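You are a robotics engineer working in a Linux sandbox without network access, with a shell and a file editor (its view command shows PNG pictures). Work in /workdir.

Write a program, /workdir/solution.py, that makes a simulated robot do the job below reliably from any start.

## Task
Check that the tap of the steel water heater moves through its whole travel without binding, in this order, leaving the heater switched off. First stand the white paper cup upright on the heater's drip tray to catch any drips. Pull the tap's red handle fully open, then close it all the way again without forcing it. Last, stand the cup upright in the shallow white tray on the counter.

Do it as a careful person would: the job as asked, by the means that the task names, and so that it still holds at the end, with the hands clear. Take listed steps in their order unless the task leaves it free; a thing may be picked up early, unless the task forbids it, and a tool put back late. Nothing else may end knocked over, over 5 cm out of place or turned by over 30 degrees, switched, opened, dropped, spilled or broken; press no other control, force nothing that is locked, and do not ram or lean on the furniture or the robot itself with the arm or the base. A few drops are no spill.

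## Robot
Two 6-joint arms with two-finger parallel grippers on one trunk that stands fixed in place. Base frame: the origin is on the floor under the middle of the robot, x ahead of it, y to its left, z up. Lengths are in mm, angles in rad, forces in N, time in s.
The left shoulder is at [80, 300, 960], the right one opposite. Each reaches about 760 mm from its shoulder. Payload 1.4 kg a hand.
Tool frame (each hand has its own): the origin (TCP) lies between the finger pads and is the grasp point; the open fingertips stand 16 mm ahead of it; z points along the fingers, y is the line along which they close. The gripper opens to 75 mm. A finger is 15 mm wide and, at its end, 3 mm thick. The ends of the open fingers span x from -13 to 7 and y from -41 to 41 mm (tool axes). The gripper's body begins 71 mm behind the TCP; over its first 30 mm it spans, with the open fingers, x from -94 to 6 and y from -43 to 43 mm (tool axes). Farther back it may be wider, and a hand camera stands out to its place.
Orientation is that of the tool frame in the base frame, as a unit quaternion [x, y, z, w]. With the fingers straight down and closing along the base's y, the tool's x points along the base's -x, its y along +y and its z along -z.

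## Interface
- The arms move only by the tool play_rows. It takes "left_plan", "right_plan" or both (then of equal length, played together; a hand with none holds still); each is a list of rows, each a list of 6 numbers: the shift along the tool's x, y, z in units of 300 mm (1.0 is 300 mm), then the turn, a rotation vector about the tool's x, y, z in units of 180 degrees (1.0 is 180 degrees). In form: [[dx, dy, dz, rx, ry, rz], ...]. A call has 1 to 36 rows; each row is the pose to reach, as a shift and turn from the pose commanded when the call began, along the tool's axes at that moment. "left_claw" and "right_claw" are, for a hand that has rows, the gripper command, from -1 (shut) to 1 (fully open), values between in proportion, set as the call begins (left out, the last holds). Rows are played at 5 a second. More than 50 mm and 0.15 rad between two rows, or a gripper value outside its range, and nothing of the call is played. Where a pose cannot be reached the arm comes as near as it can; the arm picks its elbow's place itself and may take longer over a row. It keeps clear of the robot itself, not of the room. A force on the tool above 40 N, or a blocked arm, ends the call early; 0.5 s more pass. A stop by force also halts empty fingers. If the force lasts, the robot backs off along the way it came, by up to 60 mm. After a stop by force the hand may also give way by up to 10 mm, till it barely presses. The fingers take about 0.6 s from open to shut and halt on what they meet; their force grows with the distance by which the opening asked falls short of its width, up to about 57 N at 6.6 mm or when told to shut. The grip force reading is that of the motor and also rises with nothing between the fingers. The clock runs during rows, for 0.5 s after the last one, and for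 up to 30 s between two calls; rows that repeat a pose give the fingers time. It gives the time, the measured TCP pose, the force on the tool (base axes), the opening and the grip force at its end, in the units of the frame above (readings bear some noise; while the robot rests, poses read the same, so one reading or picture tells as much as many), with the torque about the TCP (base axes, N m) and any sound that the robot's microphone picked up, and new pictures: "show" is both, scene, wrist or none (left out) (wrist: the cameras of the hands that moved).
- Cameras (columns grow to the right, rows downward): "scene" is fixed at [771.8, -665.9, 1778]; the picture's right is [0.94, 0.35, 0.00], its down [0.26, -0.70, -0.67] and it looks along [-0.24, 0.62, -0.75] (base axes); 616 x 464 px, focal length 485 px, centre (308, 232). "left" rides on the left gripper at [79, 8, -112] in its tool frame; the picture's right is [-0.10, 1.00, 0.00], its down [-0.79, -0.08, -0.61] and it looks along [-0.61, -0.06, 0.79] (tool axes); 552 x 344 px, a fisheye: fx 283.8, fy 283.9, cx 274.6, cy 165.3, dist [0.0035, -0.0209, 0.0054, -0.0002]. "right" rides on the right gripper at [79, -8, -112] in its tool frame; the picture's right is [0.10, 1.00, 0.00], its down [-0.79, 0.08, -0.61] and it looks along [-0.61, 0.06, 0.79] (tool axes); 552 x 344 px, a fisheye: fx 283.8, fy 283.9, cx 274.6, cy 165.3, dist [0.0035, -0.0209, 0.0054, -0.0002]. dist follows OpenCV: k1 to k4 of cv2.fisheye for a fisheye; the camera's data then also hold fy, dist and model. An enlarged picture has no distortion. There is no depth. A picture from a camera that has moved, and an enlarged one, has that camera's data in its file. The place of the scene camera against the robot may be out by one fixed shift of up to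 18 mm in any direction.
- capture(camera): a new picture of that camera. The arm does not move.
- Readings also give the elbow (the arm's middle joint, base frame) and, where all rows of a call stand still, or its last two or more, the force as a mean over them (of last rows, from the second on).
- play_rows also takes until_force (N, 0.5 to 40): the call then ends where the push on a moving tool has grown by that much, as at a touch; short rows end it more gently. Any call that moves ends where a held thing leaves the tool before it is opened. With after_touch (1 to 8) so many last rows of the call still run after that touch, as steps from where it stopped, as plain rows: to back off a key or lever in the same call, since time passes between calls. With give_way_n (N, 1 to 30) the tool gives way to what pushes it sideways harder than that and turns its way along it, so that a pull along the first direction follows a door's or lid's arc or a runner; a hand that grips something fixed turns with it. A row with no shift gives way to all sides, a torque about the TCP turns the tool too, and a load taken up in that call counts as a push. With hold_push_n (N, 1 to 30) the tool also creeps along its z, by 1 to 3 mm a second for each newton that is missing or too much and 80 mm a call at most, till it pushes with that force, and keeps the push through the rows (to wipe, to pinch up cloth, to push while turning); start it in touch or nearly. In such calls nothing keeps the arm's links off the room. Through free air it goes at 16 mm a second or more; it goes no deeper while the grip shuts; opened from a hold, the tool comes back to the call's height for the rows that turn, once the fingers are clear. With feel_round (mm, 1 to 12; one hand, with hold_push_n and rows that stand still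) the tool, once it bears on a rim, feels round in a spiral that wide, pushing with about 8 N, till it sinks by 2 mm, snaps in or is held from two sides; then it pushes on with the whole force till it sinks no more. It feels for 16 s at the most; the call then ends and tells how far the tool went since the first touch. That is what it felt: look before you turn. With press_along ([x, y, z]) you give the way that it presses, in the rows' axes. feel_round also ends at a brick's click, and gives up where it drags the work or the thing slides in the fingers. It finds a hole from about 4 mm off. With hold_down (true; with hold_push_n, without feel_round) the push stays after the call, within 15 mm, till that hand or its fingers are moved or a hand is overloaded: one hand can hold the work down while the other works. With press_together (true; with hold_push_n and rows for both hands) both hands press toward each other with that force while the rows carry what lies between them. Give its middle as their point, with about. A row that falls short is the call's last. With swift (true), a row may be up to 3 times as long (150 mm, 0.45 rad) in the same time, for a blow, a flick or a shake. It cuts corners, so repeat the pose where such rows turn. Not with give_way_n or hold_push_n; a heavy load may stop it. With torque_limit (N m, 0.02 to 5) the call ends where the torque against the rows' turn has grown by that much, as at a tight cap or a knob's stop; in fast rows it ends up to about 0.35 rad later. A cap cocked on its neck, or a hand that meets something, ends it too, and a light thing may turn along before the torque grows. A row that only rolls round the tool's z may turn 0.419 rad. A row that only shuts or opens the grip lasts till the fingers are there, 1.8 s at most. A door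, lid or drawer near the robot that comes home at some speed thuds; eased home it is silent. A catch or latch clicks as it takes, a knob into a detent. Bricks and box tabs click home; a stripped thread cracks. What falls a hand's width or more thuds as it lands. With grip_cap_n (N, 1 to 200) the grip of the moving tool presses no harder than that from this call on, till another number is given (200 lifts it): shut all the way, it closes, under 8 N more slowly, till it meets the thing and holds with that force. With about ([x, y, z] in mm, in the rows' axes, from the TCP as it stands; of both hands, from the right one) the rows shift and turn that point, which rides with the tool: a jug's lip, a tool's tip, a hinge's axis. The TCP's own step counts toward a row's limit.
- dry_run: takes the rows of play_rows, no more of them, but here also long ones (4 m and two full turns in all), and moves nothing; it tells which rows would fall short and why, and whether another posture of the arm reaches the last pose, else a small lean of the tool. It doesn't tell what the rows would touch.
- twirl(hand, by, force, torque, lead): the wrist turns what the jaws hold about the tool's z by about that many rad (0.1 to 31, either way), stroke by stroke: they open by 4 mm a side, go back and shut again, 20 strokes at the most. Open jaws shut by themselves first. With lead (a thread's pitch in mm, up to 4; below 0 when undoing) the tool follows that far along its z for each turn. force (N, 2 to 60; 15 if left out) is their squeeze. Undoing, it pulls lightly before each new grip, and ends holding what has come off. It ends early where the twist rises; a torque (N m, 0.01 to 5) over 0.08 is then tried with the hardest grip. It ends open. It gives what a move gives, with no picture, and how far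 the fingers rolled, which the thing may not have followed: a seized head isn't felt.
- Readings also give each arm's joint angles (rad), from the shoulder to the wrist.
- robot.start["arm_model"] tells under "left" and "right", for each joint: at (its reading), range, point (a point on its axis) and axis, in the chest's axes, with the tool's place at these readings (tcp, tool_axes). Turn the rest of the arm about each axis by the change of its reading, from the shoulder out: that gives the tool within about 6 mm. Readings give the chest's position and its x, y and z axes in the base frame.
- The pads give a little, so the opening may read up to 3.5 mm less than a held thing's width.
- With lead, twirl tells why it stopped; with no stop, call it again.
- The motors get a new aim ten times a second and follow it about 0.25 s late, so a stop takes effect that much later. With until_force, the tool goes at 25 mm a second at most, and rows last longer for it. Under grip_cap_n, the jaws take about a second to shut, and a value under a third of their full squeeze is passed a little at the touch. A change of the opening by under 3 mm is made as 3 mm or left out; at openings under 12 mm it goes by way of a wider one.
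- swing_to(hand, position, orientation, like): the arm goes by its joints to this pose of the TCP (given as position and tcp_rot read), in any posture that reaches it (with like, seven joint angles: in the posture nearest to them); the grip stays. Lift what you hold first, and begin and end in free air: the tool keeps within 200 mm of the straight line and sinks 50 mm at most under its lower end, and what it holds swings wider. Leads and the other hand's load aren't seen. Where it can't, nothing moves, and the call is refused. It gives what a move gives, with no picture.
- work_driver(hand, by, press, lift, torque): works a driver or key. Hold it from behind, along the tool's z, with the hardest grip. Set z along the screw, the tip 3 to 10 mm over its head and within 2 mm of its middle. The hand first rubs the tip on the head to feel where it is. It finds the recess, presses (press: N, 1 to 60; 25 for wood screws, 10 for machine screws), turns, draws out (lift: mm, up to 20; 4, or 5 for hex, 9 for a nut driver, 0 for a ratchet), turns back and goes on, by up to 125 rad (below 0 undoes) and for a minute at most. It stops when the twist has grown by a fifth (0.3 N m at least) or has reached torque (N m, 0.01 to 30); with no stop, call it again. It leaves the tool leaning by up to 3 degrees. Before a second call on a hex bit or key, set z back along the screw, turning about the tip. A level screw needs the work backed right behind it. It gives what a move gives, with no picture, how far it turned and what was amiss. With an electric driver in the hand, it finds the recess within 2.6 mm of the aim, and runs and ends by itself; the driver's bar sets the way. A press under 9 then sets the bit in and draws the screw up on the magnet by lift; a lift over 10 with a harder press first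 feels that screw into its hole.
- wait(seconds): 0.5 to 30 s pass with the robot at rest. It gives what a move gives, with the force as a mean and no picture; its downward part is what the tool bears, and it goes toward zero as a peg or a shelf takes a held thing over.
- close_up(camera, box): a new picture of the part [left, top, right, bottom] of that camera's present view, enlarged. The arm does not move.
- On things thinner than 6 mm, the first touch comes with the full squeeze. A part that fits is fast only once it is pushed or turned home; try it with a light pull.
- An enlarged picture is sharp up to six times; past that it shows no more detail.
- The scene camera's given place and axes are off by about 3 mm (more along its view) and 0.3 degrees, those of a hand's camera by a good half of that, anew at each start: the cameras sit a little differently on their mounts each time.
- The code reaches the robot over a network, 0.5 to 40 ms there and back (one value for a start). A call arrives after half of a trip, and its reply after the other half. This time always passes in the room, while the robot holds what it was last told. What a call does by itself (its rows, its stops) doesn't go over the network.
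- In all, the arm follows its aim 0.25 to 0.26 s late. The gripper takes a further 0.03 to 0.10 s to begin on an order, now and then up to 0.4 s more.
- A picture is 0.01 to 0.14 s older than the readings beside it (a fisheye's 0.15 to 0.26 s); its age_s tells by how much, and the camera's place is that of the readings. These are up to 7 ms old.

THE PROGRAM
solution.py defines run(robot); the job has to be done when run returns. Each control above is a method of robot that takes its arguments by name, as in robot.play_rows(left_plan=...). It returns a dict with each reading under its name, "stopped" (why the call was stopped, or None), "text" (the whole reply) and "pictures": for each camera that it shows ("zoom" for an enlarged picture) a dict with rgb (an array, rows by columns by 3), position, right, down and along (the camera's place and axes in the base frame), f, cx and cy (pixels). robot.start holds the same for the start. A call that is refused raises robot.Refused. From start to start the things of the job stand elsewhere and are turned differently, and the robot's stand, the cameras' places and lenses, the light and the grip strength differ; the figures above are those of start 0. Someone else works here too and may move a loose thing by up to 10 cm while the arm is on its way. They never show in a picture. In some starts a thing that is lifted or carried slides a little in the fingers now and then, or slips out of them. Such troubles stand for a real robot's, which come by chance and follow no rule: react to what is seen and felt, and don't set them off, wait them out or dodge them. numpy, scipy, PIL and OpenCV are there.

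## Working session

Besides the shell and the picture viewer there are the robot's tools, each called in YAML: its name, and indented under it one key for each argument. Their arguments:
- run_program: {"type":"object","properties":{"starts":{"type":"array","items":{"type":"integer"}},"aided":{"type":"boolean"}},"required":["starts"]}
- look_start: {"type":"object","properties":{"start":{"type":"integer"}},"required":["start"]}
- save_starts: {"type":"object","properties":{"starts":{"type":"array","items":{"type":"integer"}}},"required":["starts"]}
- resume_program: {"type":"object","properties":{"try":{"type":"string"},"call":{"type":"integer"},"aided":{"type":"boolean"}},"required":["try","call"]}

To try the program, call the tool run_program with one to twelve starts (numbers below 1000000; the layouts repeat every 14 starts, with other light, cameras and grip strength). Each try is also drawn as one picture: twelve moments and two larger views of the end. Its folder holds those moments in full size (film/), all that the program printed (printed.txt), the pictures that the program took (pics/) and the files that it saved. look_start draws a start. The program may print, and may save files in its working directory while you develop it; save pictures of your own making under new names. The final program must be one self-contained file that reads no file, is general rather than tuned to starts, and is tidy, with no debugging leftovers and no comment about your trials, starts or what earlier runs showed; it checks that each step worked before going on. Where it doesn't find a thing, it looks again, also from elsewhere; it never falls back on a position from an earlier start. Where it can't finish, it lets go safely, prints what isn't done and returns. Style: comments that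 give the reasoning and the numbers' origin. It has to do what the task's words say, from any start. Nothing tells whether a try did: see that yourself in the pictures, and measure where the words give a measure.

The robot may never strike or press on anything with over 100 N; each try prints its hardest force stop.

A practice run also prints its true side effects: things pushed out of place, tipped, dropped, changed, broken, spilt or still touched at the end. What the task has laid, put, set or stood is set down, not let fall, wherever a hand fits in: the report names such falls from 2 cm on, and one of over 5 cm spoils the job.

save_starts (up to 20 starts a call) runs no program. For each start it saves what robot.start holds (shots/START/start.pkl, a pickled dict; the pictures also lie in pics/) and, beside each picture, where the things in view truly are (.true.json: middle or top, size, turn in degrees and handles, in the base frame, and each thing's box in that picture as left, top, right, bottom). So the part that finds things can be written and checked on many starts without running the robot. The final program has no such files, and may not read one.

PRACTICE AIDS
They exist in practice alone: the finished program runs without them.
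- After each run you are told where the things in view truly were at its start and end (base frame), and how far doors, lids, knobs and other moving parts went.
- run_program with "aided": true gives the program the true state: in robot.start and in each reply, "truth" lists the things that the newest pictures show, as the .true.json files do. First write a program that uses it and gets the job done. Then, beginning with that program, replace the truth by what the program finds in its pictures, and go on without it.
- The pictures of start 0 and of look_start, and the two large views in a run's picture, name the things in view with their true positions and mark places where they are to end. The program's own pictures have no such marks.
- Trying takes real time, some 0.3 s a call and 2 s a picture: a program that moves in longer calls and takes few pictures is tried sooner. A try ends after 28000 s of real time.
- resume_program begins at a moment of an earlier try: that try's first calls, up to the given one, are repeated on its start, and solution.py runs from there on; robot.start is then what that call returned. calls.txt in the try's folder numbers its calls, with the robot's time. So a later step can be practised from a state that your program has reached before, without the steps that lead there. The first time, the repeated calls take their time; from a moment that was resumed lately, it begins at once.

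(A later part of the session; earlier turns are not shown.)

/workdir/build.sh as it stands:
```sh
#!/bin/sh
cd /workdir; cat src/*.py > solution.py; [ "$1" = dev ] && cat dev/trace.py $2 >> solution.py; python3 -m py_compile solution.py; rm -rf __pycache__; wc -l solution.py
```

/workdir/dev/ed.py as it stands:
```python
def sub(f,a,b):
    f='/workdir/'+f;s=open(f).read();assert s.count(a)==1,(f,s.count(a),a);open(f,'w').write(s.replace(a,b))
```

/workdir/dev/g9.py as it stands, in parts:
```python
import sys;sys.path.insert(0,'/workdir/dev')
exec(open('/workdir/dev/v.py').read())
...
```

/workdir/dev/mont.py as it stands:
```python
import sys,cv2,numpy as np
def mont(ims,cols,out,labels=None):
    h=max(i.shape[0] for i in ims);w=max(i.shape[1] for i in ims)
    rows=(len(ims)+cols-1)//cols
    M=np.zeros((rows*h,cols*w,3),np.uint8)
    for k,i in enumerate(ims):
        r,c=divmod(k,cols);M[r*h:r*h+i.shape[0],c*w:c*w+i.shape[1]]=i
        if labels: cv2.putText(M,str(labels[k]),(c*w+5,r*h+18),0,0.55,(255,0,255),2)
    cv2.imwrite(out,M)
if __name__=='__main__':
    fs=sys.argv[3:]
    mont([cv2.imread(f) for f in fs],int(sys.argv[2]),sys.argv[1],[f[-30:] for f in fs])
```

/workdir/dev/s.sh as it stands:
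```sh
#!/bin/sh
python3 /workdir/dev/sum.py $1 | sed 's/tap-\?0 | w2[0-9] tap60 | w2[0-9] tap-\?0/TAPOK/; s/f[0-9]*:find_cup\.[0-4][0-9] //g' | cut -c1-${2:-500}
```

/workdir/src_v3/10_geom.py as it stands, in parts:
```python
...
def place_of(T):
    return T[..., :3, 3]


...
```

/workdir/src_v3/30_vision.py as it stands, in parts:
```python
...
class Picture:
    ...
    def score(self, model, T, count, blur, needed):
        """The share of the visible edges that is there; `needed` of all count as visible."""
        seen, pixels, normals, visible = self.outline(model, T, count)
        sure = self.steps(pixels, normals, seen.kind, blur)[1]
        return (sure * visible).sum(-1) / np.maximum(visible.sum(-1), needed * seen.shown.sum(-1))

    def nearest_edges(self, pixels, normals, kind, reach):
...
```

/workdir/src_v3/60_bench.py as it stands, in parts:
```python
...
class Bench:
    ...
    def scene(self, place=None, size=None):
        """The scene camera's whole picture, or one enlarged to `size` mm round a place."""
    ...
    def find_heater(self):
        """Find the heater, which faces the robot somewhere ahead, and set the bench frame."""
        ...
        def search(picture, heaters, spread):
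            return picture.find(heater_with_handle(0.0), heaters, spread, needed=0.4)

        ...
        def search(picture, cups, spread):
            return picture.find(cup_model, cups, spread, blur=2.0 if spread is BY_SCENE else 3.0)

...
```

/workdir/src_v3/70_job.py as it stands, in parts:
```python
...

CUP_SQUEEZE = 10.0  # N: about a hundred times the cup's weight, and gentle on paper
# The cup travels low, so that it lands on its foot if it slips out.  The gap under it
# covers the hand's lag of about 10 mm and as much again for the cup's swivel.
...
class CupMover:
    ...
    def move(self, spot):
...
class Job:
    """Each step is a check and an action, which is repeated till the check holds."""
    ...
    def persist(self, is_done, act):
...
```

```bash
cd /workdir && cat > dev/hard.py <<'EOF'

# ---- dev: hardest grip on the cup, first move only ----
CUP_SQUEEZE=200
def _jr(self):
    b,c=self.bench,self.cups
    self.persist(self.heater_found,lambda _:b.find_heater())
    self.persist(self.cup_under_spout,lambda _:c.move(c.under_spout))
    b.scene(place_of(b.cup)-50*Z,160)
Job.run=_jr
EOF
./build.sh dev dev/hard.py; grep -l "set_jaws<pick.* g4[0-9]" runs/01[1-6]_*/log.txt
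```

```text
1406 solution.py
runs/011_start20/log.txt
runs/013_start35/log.txt
```

run_program:
  starts: [0,35,48,51]
  aided: true

```text
start 0: the program ran to its end; ended at 63 s after 43 calls; force stops 0; side effects: none; picture: runs/017_start0/film.png
truly, at the start (base frame, mm): paper cup middle [511.0, 311.0, 913.0], turned 160.0 degrees; hot water drip tray top [660.0, 20.0, 884.0], turned -90.0 degrees; hot water tap middle [700.0, 20.0, 1182.0], turned to 0.0 degrees (shut 0.0, open 60.0); tasting tray top [603.0, -277.0, 864.0], turned 30.0 degrees; tasting tray middle [603.0, -277.0, 875.0], turned 30.0 degrees
truly, at the end (base frame, mm): paper cup middle [655.0, 27.0, 937.0], turned 147.0 degrees; hot water drip tray top [660.0, 20.0, 884.0], turned -90.0 degrees; hot water tap middle [700.0, 20.0, 1182.0], turned to 0.0 degrees (shut 0.0, open 60.0); tasting tray top [603.0, -277.0, 864.0], turned 30.0 degrees; tasting tray middle [603.0, -277.0, 875.0], turned 30.0 degrees; instant water heater power switch middle [747.0, -65.0, 1210.0], turned to 0.0 degrees (shut 0.0, open 90.0)
truly, parts that move: hot water tap turns from 0 (shut) to 60 (open) degrees: 0 at the start, 0 to 0 on the way, 0 at the end; instant water heater power switch turns from 0 (shut) to 90 (open) degrees: 0 at the start, 0 to 0 on the way, 0 at the end; soy sauce pump plunger slides from 0 (shut) to 13 (open) mm: -0 at the start, -0 to -0 on the way, -0 at the end; dial turns from 0 (shut) to 355 (open) degrees: 0 at the start, 0 to 0 on the way, 0 at the end

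start 35: the program ran to its end; ended at 65 s after 44 calls; force stops 0; side effects: none; picture: runs/017_start35/film.png
truly, at the start (base frame, mm): paper cup middle [548.0, 358.0, 913.0], turned 168.0 degrees; hot water drip tray top [660.0, 120.0, 884.0], turned -90.0 degrees; hot water tap middle [700.0, 120.0, 1182.0], turned to 0.0 degrees (shut 0.0, open 60.0); tasting tray top [582.0, -242.0, 864.0], turned -37.0 degrees; tasting tray middle [582.0, -242.0, 875.0], turned -37.0 degrees; sauce dish middle [590.0, 800.0, 874.0], turned 180.0 degrees; noodle boiler power switch middle [487.0, -635.0, 920.0], turned to 0.0 degrees (shut 0.0, open 90.0); soy sauce pump plunger middle [696.0, 640.0, 1064.0], slid to -0.0 (shut 0.0, open 13.0)
truly, at the end (base frame, mm): paper cup middle [656.0, 124.0, 937.0], turned 154.0 degrees; hot water drip tray top [660.0, 120.0, 884.0], turned -90.0 degrees; hot water tap middle [700.0, 120.0, 1182.0], turned to 0.0 degrees (shut 0.0, open 60.0); tasting tray middle [582.0, -242.0, 875.0], turned -37.0 degrees; instant water heater power switch middle [747.0, 35.0, 1210.0], turned to 0.0 degrees (shut 0.0, open 90.0); noodle boiler power switch middle [487.0, -635.0, 920.0], turned to 0.0 degrees (shut 0.0, open 90.0)
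truly, parts that move: hot water tap turns from 0 (shut) to 60 (open) degrees: 0 at the start, 0 to 0 on the way, 0 at the end; noodle boiler power switch turns from 0 (shut) to 90 (open) degrees: 0 at the start, 0 to 0 on the way, 0 at the end; soy sauce pump plunger slides from 0 (shut) to 13 (open) mm: -0 at the start, -0 to -0 on the way, -0 at the end; instant water heater power switch turns from 0 (shut) to 90 (open) degrees: 0 at the start, 0 to 0 on the way, 0 at the end

start 48: the program ran to its end; ended at 68 s after 46 calls; force stops 0; side effects: none; picture: runs/017_start48/film.png
truly, at the start (base frame, mm): paper cup middle [555.0, 431.0, 913.0], turned 14.0 degrees; hot water drip tray top [660.0, 70.0, 884.0], turned -90.0 degrees; hot water tap middle [700.0, 70.0, 1182.0], turned to 0.0 degrees (shut 0.0, open 60.0); tasting tray top [597.0, -230.0, 864.0], turned -11.0 degrees; tasting tray middle [597.0, -230.0, 875.0], turned -11.0 degrees; sauce dish middle [590.0, 750.0, 874.0], turned 180.0 degrees; sauce cupboard door middle [479.0, -201.0, 471.0], turned to 0.0 degrees (shut 0.0, open 105.0); soy sauce pump plunger middle [696.0, 590.0, 1064.0], slid to -0.0 (shut 0.0, open 13.0)
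truly, at the end (base frame, mm): paper cup middle [659.0, 77.0, 937.0], turned -18.0 degrees; hot water drip tray top [660.0, 70.0, 884.0], turned -90.0 degrees; hot water tap middle [700.0, 70.0, 1182.0], turned to 0.0 degrees (shut 0.0, open 60.0); tasting tray middle [597.0, -230.0, 875.0], turned -11.0 degrees; instant water heater power switch middle [747.0, -15.0, 1210.0], turned to 0.0 degrees (shut 0.0, open 90.0); sauce cupboard door middle [479.0, -201.0, 471.0], turned to 0.0 degrees (shut 0.0, open 105.0)
truly, parts that move: hot water tap turns from 0 (shut) to 60 (open) degrees: 0 at the start, 0 to 0 on the way, 0 at the end; sauce cupboard door turns from 0 (shut) to 105 (open) degrees: 0 at the start, 0 to 0 on the way, 0 at the end; soy sauce pump plunger slides from 0 (shut) to 13 (open) mm: -0 at the start, -0 to -0 on the way, -0 at the end; instant water heater power switch turns from 0 (shut) to 90 (open) degrees: 0 at the start, 0 to 0 on the way, 0 at the end; dial turns from 0 (shut) to 355 (open) degrees: 0 at the start, 0 to 0 on the way, 0 at the end

start 51: the program ran to its end; ended at 68 s after 46 calls; force stops 0; side effects: none; picture: runs/017_start51/film.png
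truly, at the start (base frame, mm): paper cup middle [544.0, 350.0, 913.0], turned -103.0 degrees; hot water drip tray top [660.0, 20.0, 884.0], turned -90.0 degrees; hot water tap middle [700.0, 20.0, 1182.0], turned to 0.0 degrees (shut 0.0, open 60.0); tasting tray top [712.0, -336.0, 864.0], turned -8.0 degrees; sauce dish middle [590.0, 700.0, 874.0], turned 180.0 degrees; tasting tray middle [712.0, -336.0, 875.0], turned -8.0 degrees; soy sauce pump plunger middle [696.0, 540.0, 1064.0], slid to -0.0 (shut 0.0, open 13.0); sauce dish middle [710.0, 700.0, 874.0], turned 180.0 degrees; sauce cupboard door middle [479.0, -251.0, 471.0], turned to 0.0 degrees (shut 0.0, open 105.0)
truly, at the end (base frame, mm): paper cup middle [659.0, 31.0, 937.0], turned -136.0 degrees; hot water drip tray top [660.0, 20.0, 884.0], turned -90.0 degrees; hot water tap middle [700.0, 20.0, 1182.0], turned to 0.0 degrees (shut 0.0, open 60.0); tasting tray top [712.0, -336.0, 864.0], turned -8.0 degrees; tasting tray middle [712.0, -336.0, 875.0], turned -8.0 degrees; instant water heater power switch middle [747.0, -65.0, 1210.0], turned to 0.0 degrees (shut 0.0, open 90.0); sauce cupboard door middle [479.0, -251.0, 471.0], turned to 0.0 degrees (shut 0.0, open 105.0)
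truly, parts that move: hot water tap turns from 0 (shut) to 60 (open) degrees: 0 at the start, 0 to 0 on the way, 0 at the end; soy sauce pump plunger slides from 0 (shut) to 13 (open) mm: -0 at the start, -0 to -0 on the way, -0 at the end; sauce cupboard door turns from 0 (shut) to 105 (open) degrees: 0 at the start, 0 to 0 on the way, 0 at the end; instant water heater power switch turns from 0 (shut) to 90 (open) degrees: 0 at the start, 0 to 0 on the way, 0 at the end; dial turns from 0 (shut) to 355 (open) degrees: 0 at the start, 0 to 0 on the way, 0 at the end
```

```bash
cd /workdir && grep -h "set_jaws<pick" runs/017_*/log.txt | sed 's/.* w\([0-9.]*\) g\([0-9]*\).*/\1:\2/' | tr '\n' ' '; python3 dev/mont.py /tmp/m.jpg 2 $(for s in 0 35 48 51; do ls runs/017_start$s/pics/*.png | tail -1; done)
```

```text
30.4:0 6.1:57 30.4:0 7.5:55 30.0:0 7.6:57 30.2:0 6.7:57 
```

View /tmp/m.jpg

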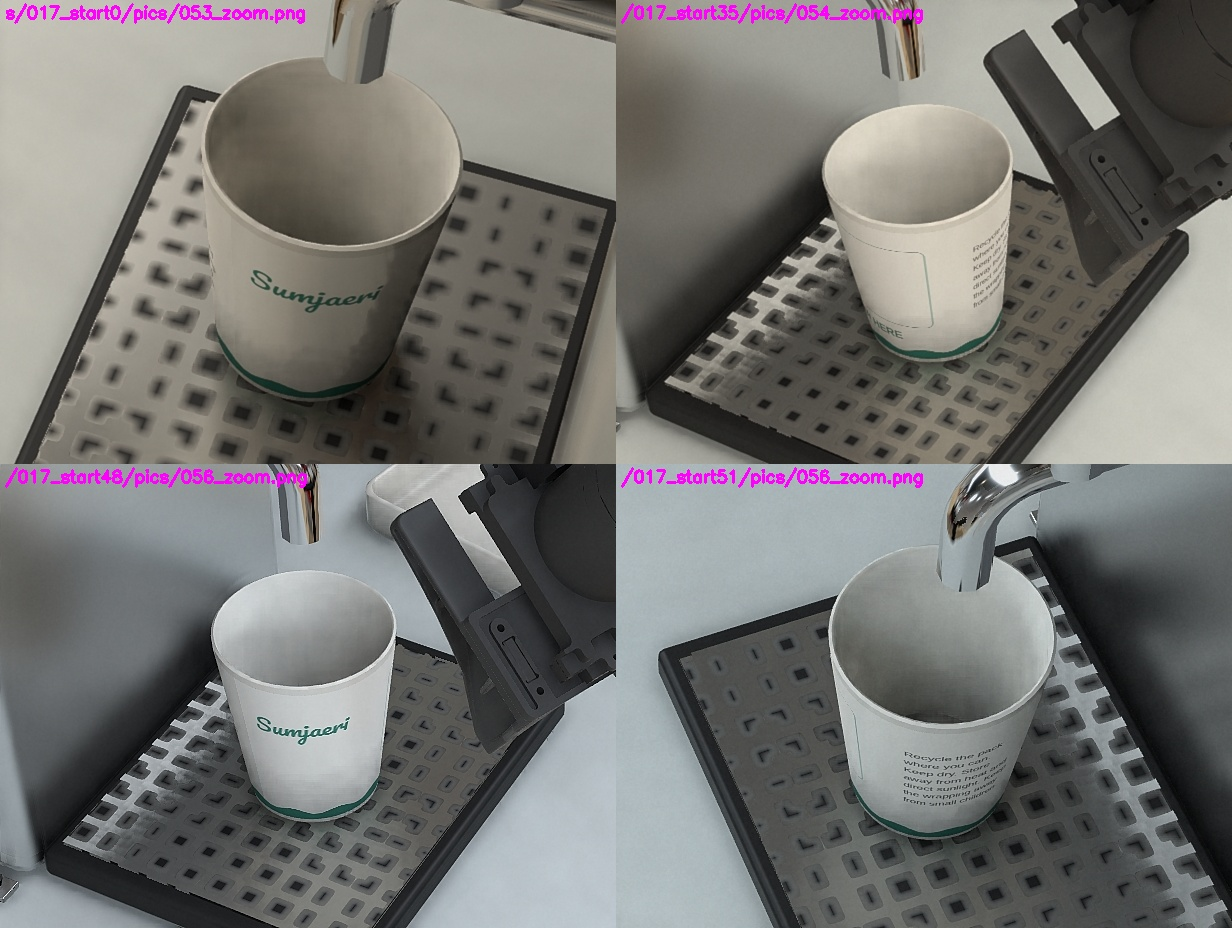

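```bash
cd /workdir && dev/s.sh 017 200; for r in 016 017; do grep -E "^#" runs/${r}_start51/log.txt | grep -E "pick|carry|set_down" | head -30 | sed 's/.* w\([0-9.]*\) g\([0-9]*\).*/\1:\2/' | tr '\n' ' '; echo; done
python3 - <<'EOF'
import re,glob
soft=[];hard=[]
for f in sorted(glob.glob('/workdir/runs/01[2346]_*/log.txt')):
    cur=None
    for l in open(f):
        m=re.search(r' w([\d.]+) g(\d+)',l)
        if not m or not l.startswith('#'): continue
        w,g=float(m[1]),int(m[2])
        if 'set_jaws<pick' in l and w<20: cur=[g,[w],[]]
        elif cur and ('carry' in l or 'pick' in l or 'ease<set_down' in l) and w<20:
            cur[1].append(w)
            t=re.search(r'\] t(\d+)',l)
            if t: cur[2].append(int(t[1]))
        elif cur:
            (hard if cur[0]>20 else soft).append('%s:%.1f/%d'%(f.split('start')[1].split('/')[0],cur[1][0]-min(cur[1]),max(cur[2] or [0])));cur=None
print('soft',*soft);print('hard',*hard)
EOF
```

```text
0: 62s | L p30 w6.1 mv2 z19..41 t12 w4.3 put(-45,7) d0 t0
35: 64s | L p29 w7.5 mv3 z25..44 t5 w7.1 put(-44,4) d0 t0
48: 67s | L p30 w7.6 mv3 z18..43 t5 w7.2 put(-41,7) d0 t0
51: 67s | L p30 w6.7 mv2 z22..55 t5 w6.7 put(-41,10) d1 t0
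30.2:0 30.2:0 30.2:0 30.2:0 30.2:0 30.2:0 30.2:0 30.2:0 6.0:13 6.0:13 1.9:12 1.9:12 1.9:13 1.9:13 1.9:12 1.9:12 1.9:12 1.9:12 1.9:12 1.9:12 1.9:13 1.9:12 1.9:12 1.9:11 1.9:12 1.9:12 1.9:13 1.9:12 25.9:0 25.9:0 
30.2:0 30.2:0 30.2:0 30.2:0 30.2:0 30.2:0 30.2:0 30.2:0 6.7:57 6.7:56 6.7:57 6.7:57 6.7:57 6.7:57 6.7:57 6.7:58 6.7:57 6.7:57 6.7:57 6.7:57 6.7:57 6.7:57 6.7:57 6.7:57 6.7:57 6.7:56 25.7:0 25.7:0 25.7:0 25.7:0 
soft 20:0.0/5 22:0.5/8 24:0.1/5 29:0.0/9 30:0.0/6 30:3.8/8 33:0.0/5 34:0.0/5 35:0.2/4 36:2.1/11 37:0.0/5 38:2.5/14 40:0.0/4 41:0.0/4 41:2.1/19 42:0.0/5 43:0.0/3 44:0.0/3 45:0.1/6 33:0.0/5 43:0.0/3 44:0.0/4 45:1.8/5 46:0.0/9 46:1.5/4 48:0.0/5 48:0.4/6 50:0.0/5 50:0.0/5 51:4.1/5 51:1.7/14 52:0.0/6 52:0.3/9 54:0.0/4 54:0.3/6 56:0.2/5 57:2.8/10
hard 20:0.8/6 22:0.0/5 22:0.0/4 24:0.2/7 27:0.6/7 27:0.0/7 29:0.0/4 33:0.0/5 34:0.2/4 35:0.2/5 36:0.3/5 37:1.3/7 38:0.0/7 40:0.0/5 42:0.0/4 43:0.0/8 44:0.4/9 45:0.5/14 20:0.0/4 20:4.0/8 33:0.0/5 42:0.0/4 42:0.4/7 43:0.3/7 45:0.0/7 47:0.2/8 47:0.2/7 49:0.0/4 49:0.0/5 54:0.0/6 55:0.0/5 55:0.3/6 56:0.2/6 57:0.4/16 58:0.4/4 58:0.4/6
```

```bash
cd /workdir && for k in 016_start51 016_start57 017_start0; do echo $k; grep -E "^#|sight_grip" runs/$k/log.txt | grep -A6 -m1 "set_jaws<pick.* w[0-9]\.[0-9] " | cut -c1-150; done; python3 dev/mont.py /tmp/m.jpg 3 runs/016_start51/f08.jpg runs/017_start51/f08.jpg runs/016_start57/f08.jpg
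```

```text
016_start51
#19 31s l set_jaws<pick<move h[-166 368 100] y11 p30 lag[-1 -0 2][-0 -0 -0] F[-3 -0 1] w6.0 g13 CUP[544 350 913] t1 z0
#20 33s l settle<pick<move h[-168 368 128] y12 p26 lag[1 1 -4][0 1 -0] F[3 1 -1] w6.0 g13 CUP[545 352 941] t4 z24
  f08 FIT cup_model sight_grip<carry<move 0.69 [-166.6  325.9  135.8] axis [-6.8 -0.2] turn [-1.  -6.8 20.5] 0.4s
#22 36s l settle<carry<move h[-158 319 126] y7 p26 lag[-2 3 1][0 -0 0] F[-4 1 -1] w1.9 g12 CUP[561 305 926] t2 z12
  f09 FIT cup_model sight_grip<carry<move 0.70 [-146.   277.4  119.8] axis [-3.1 -0.8] turn [ 0.3 -3.2 17.2] 0.4s
#24 37s l settle<carry<move h[-158 318 128] y7 p27 lag[-2 2 -6][-0 1 0] F[-1 1 -2] w1.9 g12 CUP[560 304 928] t2 z13
#25 39s l settle<carry<move h[-158 319 132] y7 p27 lag[-3 2 -9][-0 1 0] F[1 0 -3] w1.9 g13 CUP[560 304 932] t2 z17
016_start57
#25 38s l set_jaws<pick<move h[-165 391 98] y17 p30 lag[-2 -0 0][-0 0 -0] F[-4 -1 -0] w7.8 g10 CUP[552 426 913] t0 z0
#26 41s l settle<pick<move h[-166 392 127] y18 p27 lag[0 2 -5][-0 1 0] F[3 2 0] w6.0 g13 CUP[561 430 939] t9 z18
  f14 FIT cup_model sight_grip<carry<move 0.70 [-152.1  352.7  132.6] axis [-11.6  -1.7] turn [ -0.5 -11.8  21.1] 0.4s
#28 43s l settle<carry<move h[-153 336 124] y13 p27 lag[1 1 -4][-0 0 0] F[2 -0 0] w6.0 g12 CUP[572 373 936] t8 z15
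#29 45s l settle<carry<move h[-143 280 128] y9 p28 lag[-2 2 1][0 -0 0] F[-4 -0 -1] w5.2 g8 CUP[582 318 940] t10 z18
#30 46s l settle<carry<move h[-127 223 123] y5 p30 lag[-1 2 0][-0 -0 -0] F[-0 1 1] w5.2 g8 CUP[594 260 935] t8 z14
#31 48s l settle<carry<move h[-125 223 139] y5 p31 lag[1 1 -9][-0 1 0] F[1 0 -2] w5.0 g8 CUP[595 260 950] t7 z29
017_start0
#17 26s l set_jaws<pick<move h[-202 333 97] y8 p30 lag[1 -1 3][0 -0 -0] F[-2 0 0] w6.1 g57 CUP[509 311 913] t1 z-1
#18 28s l settle<pick<move h[-206 333 124] y9 p27 lag[0 -0 -4][0 0 -0] F[-0 -1 -2] w4.7 g57 CUP[521 313 938] t12 z13
  f08 FIT cup_model sight_grip<carry<move 0.62 [-196.3  290.4  126.3] axis [-14.3  -2.6] turn [ -0.6 -14.8  24.7] 0.3s
#20 30s l settle<carry<move h[-185 279 128] y6 p28 lag[-2 1 -2][0 -0 0] F[-6 0 -2] w4.5 g58 CUP[538 259 942] t11 z19
#21 32s l settle<carry<move h[-160 223 127] y2 p31 lag[-2 1 -1][0 0 -0] F[-8 2 -2] w4.5 g57 CUP[559 202 941] t8 z20
#22 34s l settle<carry<move h[-158 223 141] y3 p32 lag[-1 1 -9][0 1 0] F[-1 0 -2] w4.5 g57 CUP[560 201 954] t7 z34
#23 35s l settle<carry<move h[-159 223 149] y2 p31 lag[-0 1 -10][-0 1 0] F[1 0 -2] w4.5 g56 CUP[560 201 962] t8 z41
```

View /tmp/m.jpg

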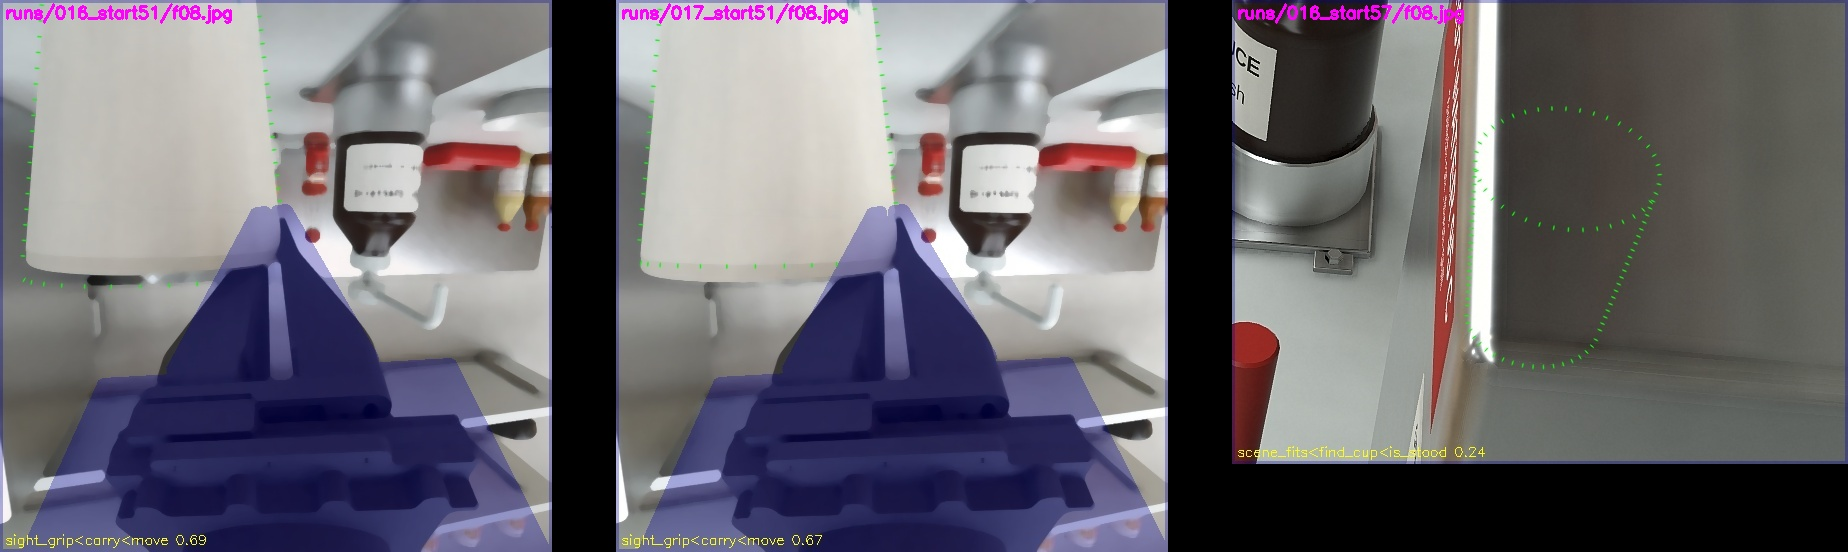

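```bash
cd /workdir && grep -E "^#" runs/014_start20/log.txt | grep -E "pick|carry|set_down" | sed 's/.* w\([0-9.]*\) g\([0-9]*\).*/\1:\2/' | uniq | tr '\n' ' '; echo; grep -l -i -E "left the tool|leaves the tool|slip|not in the hand" runs/0*/log.txt; grep -h -B2 -A2 -i -E "left the tool|slip|not in the hand" runs/0*/log.txt | cut -c1-260 | head -30
```

```text
30.2:0 6.5:29 6.5:30 6.5:29 6.5:30 6.5:29 6.5:30 6.5:29 6.5:28 26.5:0 30.0:0 6.2:34 2.4:11 2.2:10 2.2:11 2.2:10 2.2:11 2.2:10 2.2:11 26.2:0 
runs/009_start2/log.txt
runs/011_start29/log.txt
runs/011_start30/log.txt
#71 105s l turn_tap h[-83 0 292] y-0 p-15 lag[4 -1 14][0 -2 -1] F[9 -2 3] w22.4 g11
#72 107s l turn_tap h[-85 0 290] y-0 p-16 lag[4 -0 14][-0 -2 -1] F[7 -3 2] w20.5 g10
  SETBACK _p<turn_tap the left arm stopped: stopped in row 3 (left hand): the held thing left the tool; the commanded pose is now the measured one
#73 109s l turn_tap h[-87 -0 272] y-0 p-13 lag[0 0 0][0 0 -0] F[0 -0 0] w0.0 g38 TAP 59.7 stopped in row 3 (left hand): the held thing left the tool; the commanded pose is now the measured one
#74 110s l recover h[-87 -0 272] y-0 p-13 lag[0 0 0][-0 0 -0] F[-0 -0 0] w0.0 g38
#75 111s l set_jaws<recover h[-87 0 272] y-0 p-13 lag[0 0 0][-0 0 -0] F[1 -0 -1] w25.9 g0
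--
#45 69s l settle<carry<recover h[-162 388 81] y18 p37 lag[5 -5 11][1 -2 -0] F[-6 -4 -2] w4.0 g6
  f13 FIT cup_model sight_grip<set_down<recover 0.35 [-152.8  351.6  143.9] axis [8.7 5.5] turn [-4.8  9.2  9.6] 0.4s
  SETBACK sight_grip<set_down<recover the cup is not in the hand
#47 70s l lower<recover h[-161 389 80] y18 p37 lag[6 -5 16][1 -2 -0] F[-3 -1 2] w4.0 g6
#48 72s l lower<recover h[-159 392 80] y19 p36 lag[8 -2 20][1 -3 -0] F[-1 -1 3] w4.0 g6
--
  f27 FIT cup_model sight_grip<carry<move_cup 0.76 [-46.9  -7.7 159.2] axis [ -9.  -10.4] turn [  4.5 -13.8  62.1] 0.4s
#130 188s r settle<carry<move_cup h[-91 4 145] y50 p15 lag[-0 3 -13][-0 2 1] F[7 5 0] w11.8 g9
  SETBACK _p<settle<carry the right arm stopped: stopped in row 6 (right hand): the held thing left the tool; the commanded pose is now the measured one
#131 191s r settle<carry<move_cup h[-91 -48 146] y43 p17 lag[0 0 0][-0 0 -0] F[-2 -0 -0] w0.0 g29 stopped in row 6 (right hand): the held thing left the tool; the commanded pose is now the measured one
#132 192s r recover h[-91 -48 146] y43 p17 lag[-0 0 0][-0 -0 0] F[0 0 -0] w0.0 g29
#133 193s r set_jaws<recover h[-91 -48 145] y43 p17 lag[-0 0 -0][-0 -0 0] F[-1 -1 0] w26.0 g0
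```

```bash
cd /workdir && python3 - <<'EOF'
import sys; sys.path.insert(0,'/workdir/dev')
from ed import sub
sub('src/70_job.py','''CUP_SQUEEZE = 10.0  # N: about a hundred times the cup's weight, and gentle on paper
''','''# In N, about a hundred times the cup's weight.  On so thin a thing the jaws may press
# harder than asked, but a pinch through the wall can't crush the cup.
CUP_SQUEEZE = 10.0
''')
sub('src/30_vision.py','''        return (sure * visible).sum(-1) / np.maximum(visible.sum(-1), needed * seen.shown.sum(-1))
''','''        expected = np.maximum(visible.sum(-1), needed * seen.shown.sum(-1))
        return (sure * visible).sum(-1) / np.maximum(expected, 1)
''')
EOF
./build.sh; rm -rf src_v3; cp -r src src_v3; grep -n -i -E "truth|trial|open\(|pickle|debug|start [0-9]" solution.py; awk 'length>100' solution.py
```

```text
1343 solution.py
```

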